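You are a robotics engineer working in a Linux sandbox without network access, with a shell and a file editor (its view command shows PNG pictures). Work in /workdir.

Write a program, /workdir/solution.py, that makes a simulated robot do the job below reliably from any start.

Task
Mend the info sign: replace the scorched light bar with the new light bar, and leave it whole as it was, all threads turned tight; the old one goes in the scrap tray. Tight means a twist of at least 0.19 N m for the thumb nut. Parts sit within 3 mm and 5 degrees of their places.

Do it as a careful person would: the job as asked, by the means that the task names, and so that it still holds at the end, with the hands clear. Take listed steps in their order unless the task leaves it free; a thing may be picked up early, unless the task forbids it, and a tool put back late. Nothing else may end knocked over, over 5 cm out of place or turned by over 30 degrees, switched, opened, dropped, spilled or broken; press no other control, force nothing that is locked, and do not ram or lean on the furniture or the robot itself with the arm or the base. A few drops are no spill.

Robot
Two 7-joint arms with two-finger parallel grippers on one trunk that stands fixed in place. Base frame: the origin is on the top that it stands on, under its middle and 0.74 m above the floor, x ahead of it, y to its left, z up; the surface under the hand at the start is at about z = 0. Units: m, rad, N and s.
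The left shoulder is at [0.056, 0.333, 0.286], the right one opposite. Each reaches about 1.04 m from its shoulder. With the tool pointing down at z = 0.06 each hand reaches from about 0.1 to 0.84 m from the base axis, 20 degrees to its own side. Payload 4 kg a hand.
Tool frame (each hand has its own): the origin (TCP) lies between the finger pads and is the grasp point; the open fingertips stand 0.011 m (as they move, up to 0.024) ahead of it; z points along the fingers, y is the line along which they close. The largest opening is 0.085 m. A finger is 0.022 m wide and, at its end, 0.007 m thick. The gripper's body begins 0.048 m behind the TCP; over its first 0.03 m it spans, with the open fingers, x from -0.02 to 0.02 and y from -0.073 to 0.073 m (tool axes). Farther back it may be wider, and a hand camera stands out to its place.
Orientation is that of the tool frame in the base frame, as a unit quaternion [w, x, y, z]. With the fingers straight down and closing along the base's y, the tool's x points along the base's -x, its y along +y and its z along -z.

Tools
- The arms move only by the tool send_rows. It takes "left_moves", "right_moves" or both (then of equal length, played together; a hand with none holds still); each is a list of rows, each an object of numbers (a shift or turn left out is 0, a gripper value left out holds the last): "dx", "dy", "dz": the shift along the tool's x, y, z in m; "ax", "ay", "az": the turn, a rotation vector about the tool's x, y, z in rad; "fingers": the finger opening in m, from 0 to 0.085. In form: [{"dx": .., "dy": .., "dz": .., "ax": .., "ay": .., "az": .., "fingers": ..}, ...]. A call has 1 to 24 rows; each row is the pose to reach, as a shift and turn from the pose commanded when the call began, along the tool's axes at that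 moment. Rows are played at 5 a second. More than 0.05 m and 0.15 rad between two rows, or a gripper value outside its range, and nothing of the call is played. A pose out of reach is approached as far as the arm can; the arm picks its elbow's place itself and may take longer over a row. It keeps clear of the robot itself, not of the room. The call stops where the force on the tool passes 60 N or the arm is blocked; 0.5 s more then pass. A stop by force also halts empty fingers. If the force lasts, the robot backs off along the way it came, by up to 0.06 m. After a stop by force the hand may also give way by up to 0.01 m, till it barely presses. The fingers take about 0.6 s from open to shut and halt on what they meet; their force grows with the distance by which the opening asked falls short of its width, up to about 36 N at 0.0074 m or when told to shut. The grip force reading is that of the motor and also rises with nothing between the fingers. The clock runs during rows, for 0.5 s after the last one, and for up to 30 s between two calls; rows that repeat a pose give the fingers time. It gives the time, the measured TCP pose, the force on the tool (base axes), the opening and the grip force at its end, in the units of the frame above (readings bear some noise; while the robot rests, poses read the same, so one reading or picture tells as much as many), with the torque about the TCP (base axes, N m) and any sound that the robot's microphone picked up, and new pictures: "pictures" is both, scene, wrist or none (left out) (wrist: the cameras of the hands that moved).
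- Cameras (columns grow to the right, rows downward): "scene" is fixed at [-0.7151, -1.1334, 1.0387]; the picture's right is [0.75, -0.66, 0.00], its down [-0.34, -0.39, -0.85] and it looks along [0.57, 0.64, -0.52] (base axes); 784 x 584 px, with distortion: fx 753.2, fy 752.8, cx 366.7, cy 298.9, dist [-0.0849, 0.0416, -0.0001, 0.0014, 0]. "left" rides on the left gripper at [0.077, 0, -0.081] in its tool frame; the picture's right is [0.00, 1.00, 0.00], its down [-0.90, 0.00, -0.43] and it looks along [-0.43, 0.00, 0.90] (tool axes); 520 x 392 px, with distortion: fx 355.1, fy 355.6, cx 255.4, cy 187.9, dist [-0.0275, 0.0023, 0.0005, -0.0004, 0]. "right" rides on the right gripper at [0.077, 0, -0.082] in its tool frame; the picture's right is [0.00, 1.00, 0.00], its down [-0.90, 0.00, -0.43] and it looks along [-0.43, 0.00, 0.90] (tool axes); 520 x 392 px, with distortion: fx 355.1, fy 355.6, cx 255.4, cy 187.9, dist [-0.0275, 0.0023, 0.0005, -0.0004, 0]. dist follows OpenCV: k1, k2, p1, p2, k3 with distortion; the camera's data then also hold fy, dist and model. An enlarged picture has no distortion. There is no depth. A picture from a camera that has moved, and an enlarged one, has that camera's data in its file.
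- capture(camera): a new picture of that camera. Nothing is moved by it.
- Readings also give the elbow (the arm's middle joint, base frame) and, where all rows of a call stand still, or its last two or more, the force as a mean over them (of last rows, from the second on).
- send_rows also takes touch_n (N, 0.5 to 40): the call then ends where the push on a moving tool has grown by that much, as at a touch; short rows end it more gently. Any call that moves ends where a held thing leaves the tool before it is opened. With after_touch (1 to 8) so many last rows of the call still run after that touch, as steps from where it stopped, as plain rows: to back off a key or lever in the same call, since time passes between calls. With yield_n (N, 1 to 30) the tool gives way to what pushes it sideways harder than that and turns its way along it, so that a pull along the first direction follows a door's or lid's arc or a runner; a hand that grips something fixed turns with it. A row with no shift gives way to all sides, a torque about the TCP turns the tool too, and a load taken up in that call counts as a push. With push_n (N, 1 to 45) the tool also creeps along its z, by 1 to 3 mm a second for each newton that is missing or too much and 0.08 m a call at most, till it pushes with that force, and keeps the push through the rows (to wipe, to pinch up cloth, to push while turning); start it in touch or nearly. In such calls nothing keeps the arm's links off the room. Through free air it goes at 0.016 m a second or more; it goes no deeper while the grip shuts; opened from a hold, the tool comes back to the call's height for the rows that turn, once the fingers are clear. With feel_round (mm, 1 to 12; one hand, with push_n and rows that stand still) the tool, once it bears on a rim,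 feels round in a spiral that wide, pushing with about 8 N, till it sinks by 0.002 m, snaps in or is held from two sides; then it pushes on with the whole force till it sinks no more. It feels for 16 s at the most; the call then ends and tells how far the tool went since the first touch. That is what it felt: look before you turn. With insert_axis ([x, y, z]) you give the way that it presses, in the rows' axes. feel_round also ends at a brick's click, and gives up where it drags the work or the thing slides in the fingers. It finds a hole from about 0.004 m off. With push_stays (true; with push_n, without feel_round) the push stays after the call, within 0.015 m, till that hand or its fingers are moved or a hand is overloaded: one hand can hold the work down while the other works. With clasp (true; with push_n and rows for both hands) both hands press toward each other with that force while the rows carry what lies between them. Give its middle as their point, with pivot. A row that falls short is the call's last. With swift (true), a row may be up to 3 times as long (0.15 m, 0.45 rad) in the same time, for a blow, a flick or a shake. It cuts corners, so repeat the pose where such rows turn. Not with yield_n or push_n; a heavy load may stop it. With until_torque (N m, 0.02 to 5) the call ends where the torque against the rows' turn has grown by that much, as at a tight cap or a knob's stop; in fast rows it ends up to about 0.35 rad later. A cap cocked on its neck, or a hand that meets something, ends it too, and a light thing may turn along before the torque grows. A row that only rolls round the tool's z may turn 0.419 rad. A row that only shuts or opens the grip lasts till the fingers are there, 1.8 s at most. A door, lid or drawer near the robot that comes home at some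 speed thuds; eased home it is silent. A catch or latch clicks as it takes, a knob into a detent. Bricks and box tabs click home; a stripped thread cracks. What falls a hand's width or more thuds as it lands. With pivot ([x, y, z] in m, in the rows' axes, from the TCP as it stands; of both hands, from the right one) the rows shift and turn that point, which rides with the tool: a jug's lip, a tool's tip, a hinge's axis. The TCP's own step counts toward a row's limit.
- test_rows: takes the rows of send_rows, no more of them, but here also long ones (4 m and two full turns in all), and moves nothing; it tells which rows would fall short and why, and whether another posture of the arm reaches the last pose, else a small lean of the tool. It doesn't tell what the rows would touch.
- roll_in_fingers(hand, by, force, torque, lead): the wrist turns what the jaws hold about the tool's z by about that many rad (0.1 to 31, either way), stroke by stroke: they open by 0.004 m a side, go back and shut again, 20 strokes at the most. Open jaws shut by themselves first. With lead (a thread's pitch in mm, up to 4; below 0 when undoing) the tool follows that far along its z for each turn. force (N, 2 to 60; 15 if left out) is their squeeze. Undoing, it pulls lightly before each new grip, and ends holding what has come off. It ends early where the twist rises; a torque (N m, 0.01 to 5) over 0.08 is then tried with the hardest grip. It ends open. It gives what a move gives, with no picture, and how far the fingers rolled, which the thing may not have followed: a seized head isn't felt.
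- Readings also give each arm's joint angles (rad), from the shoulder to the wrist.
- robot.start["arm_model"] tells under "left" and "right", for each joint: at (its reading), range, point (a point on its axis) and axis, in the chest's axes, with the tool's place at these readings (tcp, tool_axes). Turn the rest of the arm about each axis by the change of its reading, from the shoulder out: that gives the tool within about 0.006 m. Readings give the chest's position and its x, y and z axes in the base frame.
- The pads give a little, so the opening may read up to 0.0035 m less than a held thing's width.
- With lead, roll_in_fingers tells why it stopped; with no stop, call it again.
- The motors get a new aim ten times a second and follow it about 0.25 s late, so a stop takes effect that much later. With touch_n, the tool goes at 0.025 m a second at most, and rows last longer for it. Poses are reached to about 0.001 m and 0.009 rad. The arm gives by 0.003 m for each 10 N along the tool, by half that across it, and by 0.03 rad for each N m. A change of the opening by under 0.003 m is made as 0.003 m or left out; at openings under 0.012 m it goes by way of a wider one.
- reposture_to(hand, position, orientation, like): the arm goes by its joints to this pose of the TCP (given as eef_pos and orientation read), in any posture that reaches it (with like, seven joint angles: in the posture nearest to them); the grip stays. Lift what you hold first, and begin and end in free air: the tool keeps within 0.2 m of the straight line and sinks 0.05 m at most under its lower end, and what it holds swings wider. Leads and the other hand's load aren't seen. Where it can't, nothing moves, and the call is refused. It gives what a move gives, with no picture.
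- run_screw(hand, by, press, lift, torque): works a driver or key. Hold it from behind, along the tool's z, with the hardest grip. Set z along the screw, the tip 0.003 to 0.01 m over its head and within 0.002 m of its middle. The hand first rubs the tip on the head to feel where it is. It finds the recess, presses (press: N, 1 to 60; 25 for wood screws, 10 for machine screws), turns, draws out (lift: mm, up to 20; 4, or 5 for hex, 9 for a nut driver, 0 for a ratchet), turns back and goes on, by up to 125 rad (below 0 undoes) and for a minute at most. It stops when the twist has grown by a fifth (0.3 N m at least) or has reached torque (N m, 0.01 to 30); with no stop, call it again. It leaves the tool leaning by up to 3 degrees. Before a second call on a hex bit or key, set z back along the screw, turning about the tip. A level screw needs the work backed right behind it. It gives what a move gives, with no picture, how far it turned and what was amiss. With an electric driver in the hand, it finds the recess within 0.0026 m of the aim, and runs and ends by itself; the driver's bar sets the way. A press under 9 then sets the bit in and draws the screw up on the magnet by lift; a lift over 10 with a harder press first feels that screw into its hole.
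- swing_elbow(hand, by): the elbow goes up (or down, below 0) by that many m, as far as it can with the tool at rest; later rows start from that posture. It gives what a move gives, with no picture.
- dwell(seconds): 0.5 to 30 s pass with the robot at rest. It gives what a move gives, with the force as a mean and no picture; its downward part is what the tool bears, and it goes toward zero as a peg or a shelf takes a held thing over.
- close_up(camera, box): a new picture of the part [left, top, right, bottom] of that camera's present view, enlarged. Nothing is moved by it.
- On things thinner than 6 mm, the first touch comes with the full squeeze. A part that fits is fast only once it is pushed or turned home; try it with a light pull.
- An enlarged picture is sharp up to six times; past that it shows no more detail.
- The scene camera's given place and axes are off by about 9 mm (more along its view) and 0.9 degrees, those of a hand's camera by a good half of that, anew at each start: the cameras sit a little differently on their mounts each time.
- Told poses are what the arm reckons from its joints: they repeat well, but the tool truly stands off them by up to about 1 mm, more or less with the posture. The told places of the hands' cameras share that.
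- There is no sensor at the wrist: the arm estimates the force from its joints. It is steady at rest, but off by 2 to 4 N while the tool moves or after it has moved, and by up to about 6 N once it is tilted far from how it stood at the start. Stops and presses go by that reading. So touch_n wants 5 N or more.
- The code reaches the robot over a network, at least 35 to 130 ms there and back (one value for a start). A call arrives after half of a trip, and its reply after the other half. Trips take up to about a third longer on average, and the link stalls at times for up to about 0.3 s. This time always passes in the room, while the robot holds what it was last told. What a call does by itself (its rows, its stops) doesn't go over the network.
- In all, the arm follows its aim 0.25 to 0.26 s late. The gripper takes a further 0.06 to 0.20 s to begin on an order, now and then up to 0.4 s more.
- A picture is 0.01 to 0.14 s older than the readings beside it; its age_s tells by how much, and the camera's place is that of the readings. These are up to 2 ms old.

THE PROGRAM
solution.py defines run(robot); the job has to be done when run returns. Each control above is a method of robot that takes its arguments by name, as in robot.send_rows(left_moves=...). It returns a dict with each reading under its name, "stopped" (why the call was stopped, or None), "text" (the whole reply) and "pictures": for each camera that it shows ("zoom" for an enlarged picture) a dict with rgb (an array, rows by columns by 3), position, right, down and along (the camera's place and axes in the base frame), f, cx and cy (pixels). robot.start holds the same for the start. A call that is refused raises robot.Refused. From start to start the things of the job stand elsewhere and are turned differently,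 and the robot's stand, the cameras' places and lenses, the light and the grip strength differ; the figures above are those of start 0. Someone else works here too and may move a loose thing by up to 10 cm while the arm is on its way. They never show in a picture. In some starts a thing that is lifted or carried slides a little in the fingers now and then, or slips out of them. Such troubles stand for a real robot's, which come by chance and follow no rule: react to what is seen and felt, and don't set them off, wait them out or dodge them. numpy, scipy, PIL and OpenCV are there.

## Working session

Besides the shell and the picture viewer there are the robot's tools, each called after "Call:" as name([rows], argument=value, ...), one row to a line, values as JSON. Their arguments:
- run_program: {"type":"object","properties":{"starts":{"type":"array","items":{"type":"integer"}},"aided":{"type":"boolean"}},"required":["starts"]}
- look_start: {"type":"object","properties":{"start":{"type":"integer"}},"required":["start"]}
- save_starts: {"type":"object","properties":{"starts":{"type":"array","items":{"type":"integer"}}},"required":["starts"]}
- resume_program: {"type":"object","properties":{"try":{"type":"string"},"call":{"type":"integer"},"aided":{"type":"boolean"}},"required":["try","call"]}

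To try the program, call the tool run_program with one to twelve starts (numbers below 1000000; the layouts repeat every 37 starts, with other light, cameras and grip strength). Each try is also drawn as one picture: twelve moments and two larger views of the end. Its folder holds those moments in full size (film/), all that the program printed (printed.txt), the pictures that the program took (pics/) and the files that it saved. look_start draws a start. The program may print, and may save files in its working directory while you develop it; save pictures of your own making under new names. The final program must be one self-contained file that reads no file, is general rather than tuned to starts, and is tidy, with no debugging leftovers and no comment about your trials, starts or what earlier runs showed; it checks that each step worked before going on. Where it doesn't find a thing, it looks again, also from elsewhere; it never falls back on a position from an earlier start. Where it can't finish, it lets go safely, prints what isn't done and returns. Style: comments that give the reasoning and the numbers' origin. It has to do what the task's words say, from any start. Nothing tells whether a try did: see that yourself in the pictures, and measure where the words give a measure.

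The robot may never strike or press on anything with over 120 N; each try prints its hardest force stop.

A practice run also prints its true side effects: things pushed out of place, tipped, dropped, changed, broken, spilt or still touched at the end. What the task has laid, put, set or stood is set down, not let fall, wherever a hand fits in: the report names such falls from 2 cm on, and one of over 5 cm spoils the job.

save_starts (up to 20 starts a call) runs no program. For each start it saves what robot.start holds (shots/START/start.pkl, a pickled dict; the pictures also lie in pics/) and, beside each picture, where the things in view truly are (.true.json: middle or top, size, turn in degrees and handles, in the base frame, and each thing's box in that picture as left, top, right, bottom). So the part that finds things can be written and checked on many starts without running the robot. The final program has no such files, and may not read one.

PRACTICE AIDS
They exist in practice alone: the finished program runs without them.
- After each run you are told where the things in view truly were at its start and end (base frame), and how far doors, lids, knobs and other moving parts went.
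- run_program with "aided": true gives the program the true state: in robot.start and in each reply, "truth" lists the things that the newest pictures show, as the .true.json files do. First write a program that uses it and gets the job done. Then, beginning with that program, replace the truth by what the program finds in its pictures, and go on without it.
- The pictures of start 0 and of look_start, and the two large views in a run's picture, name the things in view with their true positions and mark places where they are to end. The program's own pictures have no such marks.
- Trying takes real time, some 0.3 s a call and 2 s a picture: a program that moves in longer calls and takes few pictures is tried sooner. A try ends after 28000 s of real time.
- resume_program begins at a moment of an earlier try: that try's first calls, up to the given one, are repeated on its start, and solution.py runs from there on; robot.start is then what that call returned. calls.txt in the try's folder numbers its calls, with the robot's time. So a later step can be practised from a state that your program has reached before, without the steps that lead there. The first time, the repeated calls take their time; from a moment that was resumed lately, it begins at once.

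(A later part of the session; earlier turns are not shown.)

```bash
cd /workdir; cat src/a_geometry.py src/b_shapes.py
```

```text
import functools
import itertools

import cv2
import numpy as np
from scipy.spatial.transform import Rotation

MM = 0.001
DEG = np.pi / 180
UP = np.array([0.0, 0.0, 1.0])


# ---------------------------------------------------------------- geometry
# A pose is a 4 x 4 matrix; lengths are in m, in the base frame unless said otherwise.

def motion(shift=(0, 0, 0), turn=(0, 0, 0)):
    pose = np.eye(4)
    pose[:3, :3] = cv2.Rodrigues(np.array(turn, float))[0]
    pose[:3, 3] = shift
    return pose


def level(x, y, z=0.0, yaw=0.0):
    return motion((x, y, z), (0, 0, yaw))


def inverse(pose):
    back = np.eye(4)
    back[:3, :3] = pose[:3, :3].T
    back[:3, 3] = -pose[:3, :3].T @ pose[:3, 3]
    return back


def apply(pose, points):
    return np.asarray(points, float) @ pose[:3, :3].T + pose[:3, 3]


def shifted(pose, by):
    return motion(by) @ pose


def raised(pose, height):
    return shifted(pose, height * UP)


def step_between(start, end):
    """Shift and rotation vector that lead from one pose to another, in the first one's axes."""
    step = inverse(start) @ end
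    return np.r_[step[:3, 3], Rotation.from_matrix(step[:3, :3]).as_rotvec()]


def yaw_of(pose):
    return np.arctan2(pose[1, 0] - pose[0, 1], pose[0, 0] + pose[1, 1])


def tilt_of(pose):
    return np.arccos(np.clip(pose[2, 2], -1, 1))


def wrap(angle):
    return (angle + np.pi) % (2 * np.pi) - np.pi


def length(vector):
    return np.linalg.norm(vector, axis=-1)


# ---------------------------------------------------------------- the parts
# Sizes were measured in the hand cameras' pictures. A part's origin lies under its middle, at
# the height of its underside; x runs along its length, and the dot of the "i" is towards +y.

RED, GREEN, BLUE, WARMTH, REDNESS, BRASS = range(6)    # the channels in which edges are sought

RIM_Z = 0.040           # top of the housing's rim and lugs: the frame lies here
FACE_Z = 0.036          # the face lies in a recess, flush with the rim
SLOT_Z = 0.005          # the bars lie on the housing's floor
SLOT_YS = (-0.046, 0.0, 0.046)
STUD_X, STUD_TOP = 0.145, 0.054
EAR = 0.005             # thickness of the frame's ears, on which the nuts bear
RAIL_Y, RAIL_WIDTH, RAIL_TOP = 0.0785, 0.013, 0.013
NUT_RADIUS, NUT_HEIGHT = 0.0125, 0.016
BAR = np.array([0.18, 0.018, 0.015])
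LED_XS = (np.arange(8) - 3.5) * 0.022
TRAY_FLOOR, TRAY_TOP = 0.004, 0.028
SHEET_WIDTH, SHEET_TOP, SHEET_LEAN, SHEET_FOOT = 0.42, 0.265, 0.135, 0.195


def rectangle(half_x, half_y, x=0.0, y=0.0):
    return np.array([(-1, -1), (1, -1), (1, 1), (-1, 1), (-1, -1)]) * (half_x, half_y) + (x, y)


def circle(radius, x=0.0, y=0.0):
    angles = np.linspace(0, 2 * np.pi, 73)
    return radius * np.c_[np.cos(angles), np.sin(angles)] + (x, y)


def along(path, gap):
    """Evenly spaced points on a path, and its direction at each."""
    path = np.asarray(path, float)
    legs = np.diff(path, axis=0)
    marks = np.r_[0, np.cumsum(length(legs))]
    count = max(1, round(marks[-1] / gap))
    places = (np.arange(count) + 0.5) * marks[-1] / count
    leg = np.searchsorted(marks, places) - 1
    ways = legs[leg] / length(legs[leg])[:, None]
    return path[leg] + ways * (places - marks[leg])[:, None], ways


def outline(path, low, high, channel, sign, gap=0.004):
    """Points along an edge: x, y, outward normal, heights of the wall's foot and top, the channel
    that shows the edge, and whether the inside (left of the path) is higher (+1) or lower in it."""
    points, ways = along(path, gap)
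    return np.c_[points, ways[:, 1], -ways[:, 0], np.tile((low, high, channel, sign), (len(points), 1))]


def both_ends(edges):
    return np.r_[edges, edges * (-1, -1, -1, -1, 1, 1, 1, 1)]


def box(half_x, half_y, low, high, x=0.0, y=0.0):
    return [(x - half_x, y - half_y, low), (x + half_x, y + half_y, high)]


class Shape:
    """What a part looks like: its edges, and boxes that stand for its body. `turn` is the angle
    after which it looks the same again. `freedom` holds a fit back in those of the six directions
    that its edges tell badly, and `slack` widens the tolerance for an outline that is only rough."""

    def __init__(self, edges, boxes, turn=2 * np.pi, freedom=(1, 1, 1, 1, 1, 1), slack=1):
        self.edges = np.vstack([np.zeros((0, 8)), *edges])
        self.boxes = np.array(boxes, float).reshape(-1, 2, 3)
        self.turn, self.freedom, self.slack = turn, np.array(freedom), slack
        self.size = tuple(self.boxes.ravel())

    def at(self, pose):
        """The same shape at a level pose, in which it is turned little or end for end."""
        edges, turn = self.edges.copy(), level(0, 0, 0, yaw_of(pose))[:2, :2]
        edges[:, :2] = edges[:, :2] @ turn.T + pose[:2, 3]
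        edges[:, 2:4] = edges[:, 2:4] @ turn.T
        edges[:, 4:6] += pose[2, 3]
        return Shape([edges], np.sort(self.boxes * (*np.sign(np.diag(turn)), 1), 1) + pose[:3, 3])

    def corners(self):
        return np.array([corner for low, high in self.boxes for corner in itertools.product(*zip(low, high))])

    def __add__(self, other):
        return Shape([self.edges, other.edges], np.r_[self.boxes, other.boxes])

    def seen_from(self, eye):
        """The outline's points, their directions, and their channels and signs. A wall that faces
        the eye is bounded by its foot, one that faces away by its top."""
        edges = self.edges
        facing = np.sum((eye[:2] - edges[:, :2]) * edges[:, 2:4], 1) > 0
        return (np.c_[edges[:, :2], np.where(facing, edges[:, 4], edges[:, 5])],
                np.c_[-edges[:, 3], edges[:, 2], np.zeros(len(edges))], edges[:, 6:])


class Drum(Shape):
    """A convex shape: from any side, its outline is the hull of its two rims."""

    def seen_from(self, eye):
        rims = np.r_[self.edges[:, [0, 1, 4]], self.edges[:, [0, 1, 5]]]
        turned = Rotation.align_vectors([UP], [eye])[0].apply(rims)
        image = turned[:, :2] / (length(eye) - turned[:, 2:])
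        hull = cv2.convexHull(image.astype(np.float32), returnPoints=False).ravel()
        points, ways = along(rims[np.r_[hull, hull[0]]], 0.002)
        return points, ways, np.tile(self.edges[0, 6:], (len(points), 1))


# The frame's corners are bevelled, which shortens its walls by about 0.4 mm at either end.
FRAME = Shape(
    [outline(rectangle(0.1119, 0.0719)[::-1], 0.0005, 0.0127, RED, -1),
     both_ends(outline([(0.125, 0.022), (0.125, 0.085), (-0.125, 0.085), (-0.125, 0.022)],
                       0.0005, 0.0127, RED, -1)),
     both_ends(outline([(0.130, -0.018), (0.160, -0.018), (0.160, 0.018), (0.130, 0.018)],
                       0.0005, 0.0048, RED, -1))],
    [box(0.125, 0.0065, 0, RAIL_TOP, y=y) for y in (-RAIL_Y, RAIL_Y)]
    + [box(0.0065, 0.085, 0, RAIL_TOP, x=x) for x in (-0.1185, 0.1185)]
    + [box(0.0175, 0.018, 0, EAR, x=x) for x in (-0.1425, 0.1425)])
FACE = Shape(
    [outline(circle(0.064), 0.004, 0.004, RED, -1),
     outline(rectangle(0.0108, 0.0298, y=-0.015), 0.004, 0.0215, RED, 1),
     outline(circle(0.0119, y=0.036), 0.004, 0.0215, RED, 1)],
    [box(0.1215, 0.0815, 0, 0.004), box(0.011, 0.030, 0.004, 0.0215, y=-0.015),
     box(0.009, 0.009, 0.004, 0.0215, y=0.036)])
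# The nut's top has a chamfer, so its outline lies a little lower. Its edge shifts by a pixel with
# what lies behind it, and one view tells neither its height nor its tilt.
NUT = Drum([outline(circle(NUT_RADIUS), 0, NUT_HEIGHT - 0.0006, BRASS, 1, gap=0.0015)],
           [box(0.009, 0.009, 0, NUT_HEIGHT)], turn=0, freedom=(1, 1, 0.25, 0.01, 0.01, 0.001), slack=1.5)
SIGN = FRAME.at(level(0, 0, RIM_Z)) + FACE.at(level(0, 0, FACE_Z))
# The housing's bright walls mirror the bench, so its outline is always that of its top.
HOUSING = Shape(
    [both_ends(outline([(0.125, 0.022), (0.125, 0.085), (-0.125, 0.085), (-0.125, 0.022)],
                       RIM_Z, RIM_Z, WARMTH, -1)),
     both_ends(outline([(0.130, -0.018), (0.1596, -0.018), (0.1596, 0.018), (0.130, 0.018)],
                       0.0396, 0.0396, WARMTH, -1))],
    [box(0.003, 0.085, 0, RIM_Z, x=x) for x in (-0.122, 0.122)]
    + [box(0.125, 0.003, 0, RIM_Z, y=y) for y in (-0.082, 0.082)]
    + [box(0.017, 0.018, 0, 0.0396, x=x) for x in (-0.1425, 0.1425)])
CRADLES = Shape(
    [both_ends(outline([(0.070, -0.0126), (0.0936, -0.0126), (0.0936, 0.0126), (0.070, 0.0126),
                        (0.070, 0.0096), (0.0906, 0.0096), (0.0906, -0.0096), (0.070, -0.0096),
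                        (0.070, -0.0126)], 0, 0.0075, RED, -1, gap=0.002))],
    [box(0.011, 0.0015, 0, 0.007, x=x, y=y) for x in (-0.082, 0.082) for y in (-0.0111, 0.0111)]
    + [box(0.0015, 0.0126, 0, 0.007, x=x) for x in (-0.0921, 0.0921)])
# A bar's walls mirror their surroundings, but its white top stands out everywhere.
bar_outline = functools.partial(outline, low=BAR[2], high=BAR[2], channel=BLUE)
bar_shape = functools.partial(Shape, boxes=[box(*BAR[:2] / 2, 0, BAR[2])], turn=np.pi, freedom=(1, 1, 1, 0.05, 1, 1))
NEW_BAR = bar_shape([bar_outline(rectangle(0.0894, 0.0084), sign=1, gap=0.006)]
                    + [bar_outline(rectangle(0.0036, 0.0037, x=x), sign=-1, gap=0.0036) for x in LED_XS])
# Of the scorched bar only the ends are white; the burn lies between them, and the diodes are dark.
OLD_BAR = bar_shape([both_ends(np.vstack([
    bar_outline([(0.066, -0.0085), (0.0897, -0.0085), (0.0897, 0.0085), (0.066, 0.0085)], sign=1),
    bar_outline([(0.075, -0.0037), (0.0806, -0.0037), (0.0806, 0.0037), (0.075, 0.0037)], sign=-1, gap=0.002),
    bar_outline(rectangle(0.0036, 0.0038, x=LED_XS[-2]), sign=-1, gap=0.0036, channel=RED),
    bar_outline([(-0.0715, -0.0035), (-0.067, -0.0057), (-0.0617, -0.0074),
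                 (0.0617, -0.0074), (0.067, -0.0057), (0.0715, -0.0035)], sign=-1)]))])
# A bar on its side shows bare metal, which is mostly brighter than what lies beside it.
BARE_BAR = bar_shape([outline(rectangle(0.0895, 0.0075), BAR[1], BAR[1], BLUE, 1)], slack=1.5)
# The tray narrows under its rim, so the foot of a wall looks higher than it is.
TRAY = Shape([both_ends(outline(side, 0.006, TRAY_TOP - MM, REDNESS, 1, gap=0.005))
              for side in ([(-0.11, -0.0545), (0.11, -0.0545)], [(0.1195, -0.045), (0.1195, 0.045)])],
             [box(0.0015, 0.054, 0, TRAY_TOP - MM, x=x) for x in (-0.118, 0.118)]
             + [box(0.119, 0.0015, 0, TRAY_TOP - MM, y=y) for y in (-0.053, 0.053)],
             turn=np.pi, freedom=(1, 1, 0.005, 0.005, 0.005, 1), slack=2)
# The leaflet is an A3 sheet that leans back towards +y; its origin is the middle of its foot.
LEAFLET = Shape(
    [outline([(-SHEET_WIDTH / 2, 0), (SHEET_WIDTH / 2, 0)], 0, 0, BLUE, 1, gap=0.01),
     outline([(SHEET_WIDTH / 2, SHEET_LEAN), (-SHEET_WIDTH / 2, SHEET_LEAN)], SHEET_TOP, SHEET_TOP,
             BLUE, 1, gap=0.01)]
    + [outline([(side * SHEET_WIDTH / 2, share * SHEET_LEAN + side * y) for y in (-MM, MM)],
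               share * SHEET_TOP, share * SHEET_TOP, BLUE, 1)
       for side in (-1, 1) for share in np.linspace(0.02, 0.98, 25)], [], slack=2)
```

```bash
cd /workdir; cat src/c_vision.py
```

```text
# ---------------------------------------------------------------- seeing

class Camera:
    """What is learnt about a camera: how it truly sits on its mount, and its colour cast."""

    def __init__(self):
        self.mount = np.eye(4)
        self.gain = np.ones(3, np.float32)


def finger_reach(opening):
    """How far the fingertips stand ahead of the TCP (the linkage swings them on an arc)."""
    return np.interp(opening, (0.025, 0.05, 0.085), (0.024, 0.021, 0.011))


class View:
    def __init__(self, picture, camera, tool=None, opening=0.0):
        self.camera, self.tool = camera, tool
        self.told = np.eye(4)
        self.told[:3] = np.transpose([picture[key] for key in ("right", "down", "along", "position")])
        self.focal = np.array([picture["f"], picture.get("fy", picture["f"])])
        self.centre = np.array([picture["cx"], picture["cy"]])
        self.dist = np.r_[picture.get("dist", []), np.zeros(4)][:4]
        self.rgb = np.asarray(picture["rgb"], np.float32) / 255
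        self.size = np.array(self.rgb.shape[1::-1])
        self.opening = opening
        self.refresh()

    def refresh(self):
        """Works out what depends on the camera's calibration."""
        self.pose = self.told @ self.camera.mount
        red, green, blue = cv2.split(cv2.GaussianBlur(self.rgb * self.camera.gain, (0, 0), 0.7))
        # Wood has 1.38 times as much green as blue, brass far more. That channel is capped, so that
        # a nut's dark wall and bright top look alike.
        self.channels = np.array([red, green, blue, (red - blue) / (red + blue + 0.05),
                                  (red - green) / (red + green + 0.05),
                                  np.minimum(1.5 * (green - 1.38 * blue), 0.12)])
        self.clear = np.ones(self.rgb.shape[:2], np.uint8)
        if self.tool is not None:
            self.mask_fingers()

    def mask_fingers(self):
        tip, inner = finger_reach(self.opening), self.opening / 2
        pad = [(x, y, z) for x in (-0.012, 0.012) for y in (inner - 0.001, inner + 0.009)
               for z in (tip + 0.001, tip - 0.04)]
        pad += [(x, inner + 0.016, tip - 0.010) for x in (-0.012, 0.012)]
        pad += [(x, inner + 0.022, tip - 0.040) for x in (-0.014, 0.014)]
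        link = [(x, y, z) for x in (-0.02, 0.02) for y, z in (
            (inner, tip - 0.036), (inner + 0.022, tip - 0.036), (0.5 * inner + 0.05, -0.045),
            (0.002, -0.055), (0.07, -0.06))]
        for corners, side in itertools.product((pad, link), (1, -1)):
            pixels = self.project(apply(self.tool, np.multiply(corners, (1, side, 1))), lens=False)
            cv2.fillConvexPoly(self.clear, cv2.convexHull(pixels.astype(np.int32)), 0)

    def project(self, points, pose=None, lens=True):
        local = apply(inverse(self.pose if pose is None else pose), points)
        flat = local[..., :2] / np.maximum(local[..., 2:], 0.005)
        if lens:
            k1, k2, p1, p2 = self.dist
            x, y = flat[..., 0], flat[..., 1]
            r2 = np.minimum(x * x + y * y, 2.0)
            flat = flat * (1 + k1 * r2 + k2 * r2 * r2)[..., None] + np.stack(
                [2 * p1 * x * y + p2 * (r2 + 2 * x * x), p1 * (r2 + 2 * y * y) + 2 * p2 * x * y], -1)
        return flat * self.focal + self.centre

    def shows(self, pixels, border=1):
        inside = np.all((pixels > border) & (pixels < self.size - 1 - border), -1)
        column, row = np.moveaxis(np.clip(pixels, 0, self.size - 1).astype(int), -1, 0)
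        return inside & (self.clear[row, column] > 0)

    def sample(self, channel, pixels):
        return cv2.remap(self.channels[channel], pixels.astype(np.float32), None, cv2.INTER_LINEAR,
                         borderMode=cv2.BORDER_REPLICATE)


class Thing:
    """A shape at a pose. After a fit, `shown` is the number of its edge points in view, and
    `support` the share of them that were found where that pose puts them."""

    def __init__(self, shape, pose, name=""):
        self.shape, self.pose, self.name = shape, pose, name
        self.support, self.shown = 0.0, 0
        self.rest = 0.0      # the height at which it lies level; None if that isn't known
        self.lost = False

    def gaps(self, points):
        """The distance from each point to its body."""
        local = apply(inverse(self.pose), points)
        return np.min([length(local - np.clip(local, low, high)) for low, high in self.shape.boxes], 0)

    def hides(self, eye, points):
        """Which lines from the eye to the points pass through its body."""
        back = inverse(self.pose)
        start = apply(back, eye)
        ray = apply(back, points) - start
        shrunk = self.shape.boxes + np.array([[0.4 * MM], [-0.4 * MM]])
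        ends = (shrunk - start)[:, :, None] / np.where(abs(ray) < 1e-9, 1e-9, ray)
        enter, leave = ends.min(1).max(-1), ends.max(1).min(-1)
        return np.any((enter < leave) & (enter < 1) & (leave > 0), 0)


def hidden(view, points, things):
    """Which points lie behind any of the things."""
    behind = np.zeros(len(points), bool)
    for thing in things:
        behind |= thing.hides(view.pose[:3, 3], points)
    return behind


def visible_edges(view, thing, others):
    """A thing's outline in a view: points in its own frame, their pixels, the outward normals in
    the picture, channels and signs."""
    points, ways, kinds = thing.shape.seen_from(apply(inverse(thing.pose), view.pose[:3, 3]))
    world = apply(thing.pose, points)
    pixels = view.project(world)
    keep = view.shows(pixels, 3) & ~hidden(view, world, [thing, *others])
    ahead = view.project(apply(thing.pose, points + MM * ways))[keep] - pixels[keep]
    normals = np.c_[-ahead[:, 1], ahead[:, 0]] / length(ahead)[:, None]
    return points[keep], pixels[keep], normals, kinds[keep, 0].astype(int), kinds[keep, 1]


def find_edges(view, pixels, normals, channels, signs, reach):
    """How far out along each normal the strongest edge of the right sign lies (pixels), and its
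    steepness (change per pixel)."""
    steps = np.arange(-reach - 1.5, reach + 1.6, 0.5)
    line = pixels[:, None] + normals[:, None] * steps[:, None]
    values = np.zeros(line.shape[:2], np.float32)
    for channel in np.unique(channels):
        values[channels == channel] = view.sample(channel, line[channels == channel])
    slope = (values[:, :-4] + values[:, 1:-3] - values[:, 3:-1] - values[:, 4:]) * signs[:, None] / 3
    slope *= view.shows(line[:, :-4]) & view.shows(line[:, 4:])
    steps = steps[2:-2]
    peak = (slope[:, 1:-1] >= slope[:, :-2]) & (slope[:, 1:-1] > slope[:, 2:])
    best = np.argmax(peak * slope[:, 1:-1] * (1 - 0.5 * (steps[1:-1] / reach) ** 2), 1)
    rows = np.arange(len(best))
    before, top, after = (slope[rows, best + k] for k in range(3))
    between = 0.25 * (before - after) / np.minimum(before - 2 * top + after, -1e-6)
    bloom = 0.17 * signs * (channels <= BLUE)    # blur moves an edge towards its dark side
    return steps[best + 1] + np.clip(between, -0.25, 0.25) - bloom, top * peak[rows, best]


FAINT = 0.012       # the least steepness that counts as an edge: about three times the grain's
LYING = np.array([50 * MM, 50 * MM, 1 * MM, 0.2 * DEG, 0.2 * DEG, 30 * DEG])
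LOOSE = np.array([50 * MM, 50 * MM, 20 * MM, 10 * DEG, 10 * DEG, 30 * DEG])
MOUNT = np.array([5 * MM] * 3 + [0.6 * DEG] * 3)    # the stated error of a hand camera's place


def fit(thing, views, spread=LYING, reach=12, others=(), calibrate=False):
    """Moves a thing until its edges lie on those in the views (robust Gauss-Newton, with the search
    narrowing from `reach` pixels). `spread` is how far it may plausibly be from its present pose,
    in its own axes. With `calibrate`, the mount of the views' camera is solved for as well."""
    start, camera = thing.pose, views[0].camera
    spread = np.r_[spread * thing.shape.freedom, MOUNT if calibrate else []]
    state = np.zeros(len(spread))
    if calibrate:
        state[6:] = step_between(np.eye(4), camera.mount)

    def project(view, points, state):
        pose = view.told @ motion(state[6:9], state[9:]) if calibrate else view.pose
        return view.project(apply(start @ motion(state[:3], state[3:6]), points), pose)

    finest = 2 * thing.shape.slack
    for reach in [*np.geomspace(reach, finest, 2 + int(2 * np.log2(reach / finest))), finest]:
        slopes, misses, trusts = [np.zeros((0, len(state)))], [[]], [[]]
        for view in views:
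            points, pixels, normals, channels, signs = visible_edges(view, thing, others)
            if len(points):
                miss, steepness = find_edges(view, pixels, normals, channels, signs, round(reach))
                slopes.append(np.transpose([
                    np.sum((project(view, points, state + nudge) - pixels) * normals, 1) / 1e-5
                    for nudge in 1e-5 * np.eye(len(state))]))
                misses.append(miss)
                trusts.append((steepness > FAINT) * np.minimum(steepness / (4 * FAINT), 1))
        slopes, misses, trusts = np.vstack(slopes), np.hstack(misses), np.hstack(trusts)
        change = np.zeros(len(state))
        for scale in np.geomspace(reach, max(reach / 6, 0.4), 6):
            # Neighbouring points share their errors, so each counts as good to 1 pixel only.
            weights = trusts / (1 + ((misses - slopes @ change) / scale) ** 2) ** 2
            change = np.linalg.solve(slopes.T * weights @ slopes + np.diag(spread ** -2.0),
                                     slopes.T * weights @ misses - state / spread ** 2)
        state += change
        thing.pose = start @ motion(state[:3], state[3:6])
        if calibrate:
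            camera.mount = motion(state[6:9], state[9:])
            for view in views:
                view.pose = view.told @ camera.mount
    thing.shown = len(misses)
    thing.support = np.sum((trusts > 0) & (abs(misses - slopes @ change) < 0.6 * finest)) / max(thing.shown, 1)
    return thing


class Plan:
    """A map of part of the bench seen from straight above; rows run along y, columns along x."""

    def __init__(self, low, high, cell):
        self.low, self.high, self.cell = np.array(low, float), high, cell
        self.xy = np.stack(np.meshgrid(*[np.arange(a, b, cell) for a, b in zip(low, high)]), -1)

    @classmethod
    def round(cls, point, reach):
        return cls(point[:2] - reach, point[:2] + reach, 0.002)

    def points(self, height=0.0):
        return np.dstack([self.xy, np.full(self.xy.shape[:2], height)])

    def pixels(self, view, height):
        return view.project(self.points(height))

    def at(self, layer, points):
        """A layer's values under some points; nothing is known beyond the map."""
        cells = np.round((np.asarray(points)[..., :2] - self.low) / self.cell).astype(int)
        within = np.clip(cells, 0, np.array(layer.shape[::-1]) - 1)
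        return layer[within[..., 1], within[..., 0]] * np.all(cells == within, -1)

    def slopes(self, views, channel, height, others):
        """The direction of edges at that height, averaged over the views: what lies at another
        height shifts from view to view and fades."""
        total, count = 0, 0
        for view in views:
            pixels = self.pixels(view, height)
            shown = view.shows(pixels)
            shown[shown] = ~hidden(view, self.points(height)[shown], others)
            shown = cv2.erode(shown.astype(np.uint8), np.ones((5, 5)))[..., None]
            picture = cv2.GaussianBlur(view.sample(channel, pixels), (0, 0), 1.0)
            slope = np.dstack(np.gradient(picture)[::-1])
            total = total + shown * slope / (length(slope)[..., None] + 1.5 * FAINT)
            count = count + shown
        return cv2.GaussianBlur((total / np.maximum(count, 1)).astype(np.float32), (0, 0), 0.8)


def search(shape, views, plan, height=0.0, others=(), most=4):
    """The level poses on a plan at which a shape's outline best agrees with the edges in the views,
    best first."""
    edges = shape.edges
    layers = np.c_[edges[:, 6], np.round(edges[:, 5] / 0.03)]
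    groups = [edges[np.all(layers == layer, 1)] for layer in np.unique(layers, axis=0)]
    fields = [plan.slopes(views, int(group[0, 6]), height + group[:, 4:6].mean(), others) for group in groups]
    half = int(length(edges[:, :2]).max() / plan.cell) + 2
    fields = [np.pad(field, ((half, half), (half, half), (0, 0))) for field in fields]
    yaws = np.linspace(0, shape.turn, int(shape.turn * half / 2.5) + 1, endpoint=False)
    best, best_yaw = np.full(plan.xy.shape[:2], -1.0), np.zeros(plan.xy.shape[:2])
    for yaw in yaws:
        rotation, score = level(0, 0, 0, yaw)[:2, :2].T, 0
        for group, field in zip(groups, fields):
            columns, rows = np.round(group[:, :2] @ rotation / plan.cell).astype(int).T + half
            pattern = np.zeros((2 * half + 1, 2 * half + 1, 2), np.float32)
            np.add.at(pattern, (rows, columns), -group[:, 7:] * group[:, 2:4] @ rotation / len(edges))
            score = score + cv2.matchTemplate(field, pattern, cv2.TM_CCORR)
        best_yaw[score > best] = yaw
        best = np.maximum(best, score)
    poses = []
    for _ in range(most):
        peak = np.unravel_index(np.argmax(best), best.shape)
        poses.append(level(*plan.xy[peak], height, best_yaw[peak]))
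        covered = abs(apply(inverse(poses[-1]), plan.points())[..., :2]) < abs(edges[:, :2]).max(0) + plan.cell
        best[covered.all(-1)] = -1
    return poses


def balance_colours(camera, views):
    """Most of what a hand sees is the wooden bench; the colour cast is undone by giving that wood
    the colour it has in neutral light."""
    colours = np.vstack([view.rgb[view.clear > 0][::7] for view in views])
    warm = colours[colours[:, 0] > 1.2 * colours[:, 2]]
    camera.gain = (np.array([0.60, 0.51, 0.37]) / np.median(warm, 0)).astype(np.float32)
    for view in views:
        view.refresh()


def bare_bench(views, plan):
    """Where most of the views that show a spot show wood."""
    votes = np.zeros(plan.xy.shape[:2])
    for view in views:
        pixels = plan.pixels(view, 0.0)
        red, warmth, redness = (view.sample(channel, pixels) for channel in (RED, WARMTH, REDNESS))
        grain = np.sqrt(np.maximum(cv2.blur(red * red, (5, 5)) - cv2.blur(red, (5, 5)) ** 2, 0)) / (red + 0.05)
        wood = (abs(warmth - 0.23) < 0.1) & (abs(redness - 0.078) < 0.035) & (red > 0.25) & (grain < 0.1)
        votes += view.shows(pixels) * np.where(wood, 1.01, -1)
    return votes > 0
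```

```bash
cd /workdir; cat src/d_arm.py
```

```text
# ---------------------------------------------------------------- the arms
# Lengths and limits are those of the robot's arm model. The right arm mirrors the left one.

SHOULDER = np.array([0.06, 0.33, 0.286])
UPPER_ARM, FOREARM, HAND = 0.4208, 0.3144, 0.3095
CRANK = 0.012           # the upper arm lies this far beside the shoulder and the forearm
JOINT_ENDS = np.array([3.054, 2.199, 3.054, 2.531, 3.054, 2.042, 3.054])
OPEN = 0.085
CRUISE = 0.085          # things are carried this high: the sign with its nuts stands 0.061 high
SHORTFALL = 0.004       # fingers that touch something this near to their aim still get a grip
ROLL_STEP = 0.41        # the most that a row may roll round the tool's z
ROW_KEYS = ("dx", "dy", "dz", "ax", "ay", "az")


class Trouble(Exception):
    """Something went otherwise than planned. The step is looked at afresh and tried again."""


def pointing_down(x, y, z, yaw, tilt=0.0):
    """A tool pose whose camera looks along `yaw`. A tilt above zero leans the wrist that way too,
    which lifts the camera."""
    return level(x, y, z, yaw) @ motion(turn=(0, np.pi + tilt, 0))


def aimed_at(point, height, yaw, tilt):
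    """The tool pose, at a height, whose camera has a point in the middle of its picture."""
    tool = pointing_down(0, 0, height, yaw, tilt)
    eye, ray = apply(tool, (0.077, 0, -0.082)), tool[:3, :3] @ (-0.43, 0, 0.90)    # as it is mounted
    return shifted(tool, point - eye - ray * (point[2] - eye[2]) / ray[2])


def turns(axis, angles):
    return Rotation.from_rotvec(np.outer(angles, np.eye(3)[axis])).as_matrix()


def gap_to_line(points, start, end):
    way = end - start
    share = np.sum((points - start) * way, -1) / np.sum(way * way, -1)
    return length(points - start - np.clip(share, 0, 1)[..., None] * way)


def hand_balls(opening):
    """Balls (x, y, z in the tool's frame, radius) that stand for fingers, knuckles, wrist, camera."""
    tip = finger_reach(opening) - 0.004
    half = [(x, opening / 2 + 0.004, tip, 0.004) for x in (-0.007, 0.007)]
    half += [(0, opening / 2 + 0.006, tip - 0.025, 0.011), (0, 0.03 + 0.27 * opening, -0.062, 0.024)]
    wrist = [(0, 0, -back, 0.05) for back in (0.11, 0.17, 0.24, HAND)]
    return np.r_[half, np.multiply(half, (1, -1, 1, 1)), wrist, [(0.08, 0, -0.095, 0.035)]]


class Room:
    """What the arms keep clear of, besides each other."""

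    # The arms' columns, and the foot and pole of the mast between them: two ends and a radius.
    POSTS = [(SHOULDER * (1, side, 0), SHOULDER * (1, side, 1), 0.055) for side in (1, -1)] + [
        (np.zeros(3), 0.09 * UP, 0.07), (0.09 * UP, np.array([-0.15, 0, 0.9]), 0.04)]

    def __init__(self):
        self.leaflet = None

    def lowest_flight(self):
        """Until it is known where the leaflet stands, everything passes over its top."""
        return CRUISE - 0.017 if self.leaflet else SHEET_TOP + 0.04

    def gaps(self, points, things=()):
        gaps = np.min([gap_to_line(points, *ends) - radius for *ends, radius in self.POSTS], 0)
        if self.leaflet:
            x, y, z = np.moveaxis(apply(inverse(self.leaflet.pose), points), -1, 0)
            before = (z * SHEET_LEAN - y * SHEET_TOP) / np.hypot(SHEET_LEAN, SHEET_TOP)
            outside = np.max([abs(x) - SHEET_WIDTH / 2, before, y - SHEET_FOOT, z - SHEET_TOP], 0)
            gaps = np.minimum(gaps, outside - 0.01)
        low = points[..., 2] < 0.15
        for thing in things:
            gaps[low] = np.minimum(gaps[low], thing.gaps(points[low]))
        return gaps


class Arm:
    def __init__(self, robot, name, room):
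        self.robot, self.name, self.room = robot, name, room
        self.side = 1 if name == "left" else -1
        self.mirror = np.diag([1.0, self.side, 1.0, 1.0])
        self.shoulder = SHOULDER * (1, self.side, 1)
        self.camera, self.other = Camera(), None
        self.resting = self.postures(pointing_down(0.2, self.side * 0.62, 0.45, -self.side * np.pi / 2))[0]
        self.load, self.hold = None, None    # the part in the fingers, and its pose in the tool's frame
        self.shunned = []                    # poses that it failed to get to
        self.read(robot.start)

    def read(self, reply):
        w, x, y, z = reply[self.name + "_orientation"]
        self.pose = motion(reply[self.name + "_eef_pos"], Rotation.from_quat([x, y, z, w]).as_rotvec())
        self.joints = np.array(reply[self.name + "_joint angles"])
        self.force = np.array(reply[self.name + "_contact_force"])
        self.torque = np.array(reply[self.name + "_wrist_torque"])
        self.opening = reply[self.name + "_grip_width"]
        if self.load:
            self.load.pose = self.pose @ self.hold

    def bearing(self, point):
        x, y = point[:2] - self.shoulder[:2]
        return np.arctan2(y, x)

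    # ---- reckoning

    def postures(self, tools):
        """Joint angles that reach some tool poses with the elbow straight up."""
        tools = self.mirror @ np.reshape(tools, (-1, 4, 4)) @ self.mirror
        out = tools[:, :3, 3] - HAND * tools[:, :3, 2] - SHOULDER
        bearing = np.arctan2(out[:, 1], out[:, 0])
        bend = np.arccos(np.clip((length(out) ** 2 - UPPER_ARM ** 2 - FOREARM ** 2)
                                 / (2 * UPPER_ARM * FOREARM), -1, 1))
        lean = (np.arctan2(length(out[:, :2]), out[:, 2])
                - np.arctan2(FOREARM * np.sin(bend), UPPER_ARM + FOREARM * np.cos(bend)))
        wrist = turns(1, -lean - bend) @ turns(2, -bearing) @ tools[:, :3, :3]
        sign = np.where(wrist[:, 0, 2] < 0, -1, 1)    # of two ways, the one that rolls the forearm less
        return np.c_[-bearing, lean, 0 * lean, bend,
                     np.arctan2(sign * wrist[:, 1, 2], sign * wrist[:, 0, 2]),
                     sign * np.arccos(np.clip(wrist[:, 2, 2], -1, 1)),
                     np.arctan2(-sign * wrist[:, 2, 1], sign * wrist[:, 2, 0])]

    def chain(self, joints):
        """Elbows, wrists and tool poses at some joint angles."""
        q = np.reshape(joints, (-1, 7)).T
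        upper = turns(2, -q[0]) @ turns(1, q[1])
        fore = upper @ turns(2, q[2]) @ turns(1, q[3])
        elbows = SHOULDER + upper @ (0, CRANK, UPPER_ARM)
        wrists = elbows + fore @ (0, -CRANK, FOREARM)
        tools = np.tile(np.eye(4), (len(elbows), 1, 1))
        tools[:, :3, :3] = fore @ turns(2, q[4]) @ turns(1, q[5]) @ turns(2, q[6] - np.pi)
        tools[:, :3, 3] = wrists + HAND * tools[:, :3, 2]
        return elbows @ self.mirror[:3, :3], wrists @ self.mirror[:3, :3], self.mirror @ tools @ self.mirror

    def clearance(self, joints, balls, other_joints, things=(), floor=-np.inf):
        """For each posture, the least gap between anything else and the forearm or balls that ride
        with the tool."""
        elbows, wrists, tools = self.chain(joints)
        points = np.einsum("nij,mj->nmi", tools[:, :3, :3], balls[:, :3]) + tools[:, None, :3, 3]
        own = np.minimum(gap_to_line(points, self.shoulder, elbows[:, None]) - 0.05, points[..., 2] - floor)
        points = np.concatenate([points, np.linspace(elbows, wrists, 5, axis=1)], 1)
        elbow, wrist, tool = (place[0] for place in self.other.chain(other_joints))
        limbs = [(self.other.shoulder, elbow, 0.075), (elbow, wrist, 0.06), (wrist, tool[:3, 3], 0.12)]
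        gaps = np.min([self.room.gaps(points, things)]
                      + [gap_to_line(points, *ends) - radius for *ends, radius in limbs], 0)
        return np.minimum(np.min(own - balls[:, 3], 1), np.min(gaps - np.r_[balls[:, 3], [0.045] * 5], 1))

    def strain(self, tools, opening, things=(), lifts=(0,)):
        """How awkward it is to be at each tool pose and at some heights straight over it: 0 for
        comfortable, about 1 at a joint's end or next to an obstacle, infinite for impossible."""
        tools, balls = np.reshape(tools, (-1, 4, 4)), hand_balls(opening)
        total, first = np.zeros(len(tools)), self.postures(tools)
        floor = np.where(balls[:, 3] > 0.02, 0, -np.inf)    # only the fingers come close to the bench
        for lift in lifts:
            able = np.flatnonzero(np.isfinite(total))
            if not len(able):
                break
            joints = self.postures(raised(tools[able], lift))
            spare = np.minimum(np.min(JOINT_ENDS - abs(joints), 1), (joints[:, 3] - 0.15) / 2)
            spare[np.max(abs(joints - first[able]), 1) > 1.2] = 0    # the wrist would have to flip
            gap = np.full(len(able), -1.0)
            if np.any(spare > 0.06):
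                gap[spare > 0.06] = self.clearance(joints[spare > 0.06], balls, self.other.resting, things, floor)
            cost = (np.maximum(1 - spare / 0.35, 0) ** 2 + np.maximum(1 - gap / 0.02, 0) ** 2
                    + 0.5 * np.maximum(1 - abs(joints[:, 5]) / 0.35, 0) ** 2)    # a straight wrist
            total[able] = np.maximum(total[able], np.where(gap > 0, cost, np.inf))
        for pose in self.shunned:
            total += (length(tools[:, :2, 3] - pose[:2, 3]) < 0.05) & (tools[:, :3, 0] @ pose[:3, 0] > 0.9)
        return total

    def effort(self, tools):
        """The longest way that a joint has to go to each tool pose, in rad."""
        return np.max(abs(self.postures(tools) - self.joints), 1)

    def route(self, goal):
        """The shortest clear chain of postures to a pose, by up to two stops in the open."""
        stops = [self.joints, self.postures(goal)[0]]
        for near, far, swing, reach, height in itertools.product(
                stops[:2], stops[:2], (0, -0.35, 0.35), (0.32, 0.5), (0.14, 0.22, 0.33, 0.48)):
            ahead = self.postures(pointing_down(*self.shoulder[:2] + (reach, 0), height, 0))[0]
            stops.append(np.r_[near[0] + swing, ahead[1:6], far[6]])
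        over_ends = self.postures([raised(end, height) for end in (self.pose, goal) for height in (0.08, 0.2)])
        stops += [joints for joints in over_ends if np.all(abs(joints) < JOINT_ENDS - 0.05) and joints[3] > 0.2]
        balls, floor = hand_balls(self.opening), self.room.lowest_flight()
        if self.load:
            corners = apply(self.hold, self.load.shape.corners())
            balls = np.r_[balls, np.c_[corners, np.zeros(len(corners))]]

        def least_gap(joints):
            return self.clearance(joints, balls, self.other.joints, floor=floor).min()

        enough = min(0.01, least_gap(stops[:2]) - 0.003)
        clear = functools.cache(lambda a, b: least_gap(np.linspace(stops[a], stops[b], 40)) > enough)

        def distance(way):
            return sum(length(stops[a] - stops[b]) for a, b in zip(way, way[1:]))

        for count in range(3):
            ways = [(0, *between, 1) for between in itertools.permutations(range(2, len(stops)), count)]
            for way in sorted(ways, key=distance):
                if all(map(clear, way, way[1:])):
                    return [stops[index] for index in way]
        self.fail(goal, "finds no clear way")

    # ---- moving

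    def command(self, call, **arguments):
        """Makes a call that moves this arm, and returns why it was stopped or refused, if it was."""
        try:
            reply = call(**arguments)
        except self.robot.Refused as refusal:
            return str(refusal)
        self.read(reply)
        if self.load and self.opening < self.load.width - 0.005:
            part, self.load = self.load, None
            part.lost = True
            raise Trouble(f"the {part.name} slipped out of the fingers")
        return reply["stopped"]

    def send(self, rows, **options):
        return self.command(self.robot.send_rows, **{self.name + "_moves": rows}, **options)

    def grip(self, opening):
        if abs(opening - self.opening) > 0.002:
            self.send([{"fingers": float(opening)}])

    def slide(self, goal, step=0.04, **options):
        """Goes straight to a pose. Returns True if a touch or a stop ended the move before that."""
        while True:
            way = step_between(self.pose, goal)
            count = int(max(length(way[:3]) / step, length(way[3:]) / 0.13)) + 1
            rows = [dict(zip(ROW_KEYS, (way * k / count).tolist())) for k in range(1, min(count, 24) + 1)]
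            if self.send(rows, **options):
                return True
            if count <= 24:
                self.check_arrival(goal)
                return False

    def check_arrival(self, goal):
        """Rows that fall short aren't reported as a stop."""
        miss = step_between(self.pose, goal)
        if length(miss[:3]) > 0.006 or length(miss[3:]) > 0.05:
            self.fail(goal, "fell short of its aim")

    def fail(self, goal, how):
        """Notes a pose that wasn't reached, so that the next try prefers another."""
        self.shunned.append(goal)
        raise Trouble(f"the {self.name} arm {how}")

    def approach(self, goal, step=0.04):
        """Goes straight to a pose, slowly enough to stop at anything that is in the way."""
        if self.slide(goal, step, touch_n=8) and length(self.pose[:3, 3] - goal[:3, 3]) > SHORTFALL:
            self.fail(goal, "met something on its way")

    def lowest_point(self):
        balls = hand_balls(self.opening)
        lowest = np.min(apply(self.pose, balls[:, :3])[:, 2] - balls[:, 3])
        if self.load:
            lowest = min(lowest, apply(self.load.pose, self.load.shape.corners())[:, 2].min())
        return lowest

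    def rise(self):
        lacking = self.room.lowest_flight() + 0.017 - self.lowest_point()
        if lacking > 0.005:
            self.slide(raised(self.pose, lacking))

    def travel(self, goal):
        """Goes to a pose in the open, and arrives with the elbow up."""
        self.rise()
        if abs(self.joints[2]) > 0.3:    # long rolls swing the elbow out, and the way back would dip
            self.command(self.robot.swing_elbow, hand=self.name, by=0.3)
        stops = self.route(goal)
        for start, end in zip(stops, stops[1:]):
            # Wide swings are made in parts, or the tool would stray too far from the straight line.
            count = int(np.max(abs(end - start) / (1.2, 1.2, 2.5, 2.5, 1.5, 0.8, 2.5))) + 1
            for joints in np.linspace(start, end, count + 1)[1:]:
                tool = self.chain(joints)[2][0]
                x, y, z, w = Rotation.from_matrix(tool[:3, :3]).as_quat().tolist()
                if self.command(self.robot.reposture_to, hand=self.name, position=tool[:3, 3].tolist(),
                                orientation=[w, x, y, z], like=joints.tolist()):
                    self.fail(goal, "couldn't go its way")
        self.check_arrival(goal)

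    def rest(self):
        """Waits high up on its own side, where it is out of the other arm's way."""
        goal = self.chain(np.r_[self.resting[:6], np.clip(self.joints[6], -2, 2)])[2][0]
        if length(self.pose[:3, 3] - goal[:3, 3]) > 0.02:
            self.travel(goal)

    def look(self):
        picture = self.robot.capture(camera=self.name)["pictures"][self.name]
        return View(picture, self.camera, self.pose, self.opening)


def roll(start, end, sink=0.0):
    """Rows that roll the tool from one angle to another, while it goes `sink` along its z."""
    count = int(abs(end - start) / ROLL_STEP) + 1
    return [{"az": float(start + (end - start) * k / count), "dz": float(sink * k / count)}
            for k in range(1, count + 1)]
```

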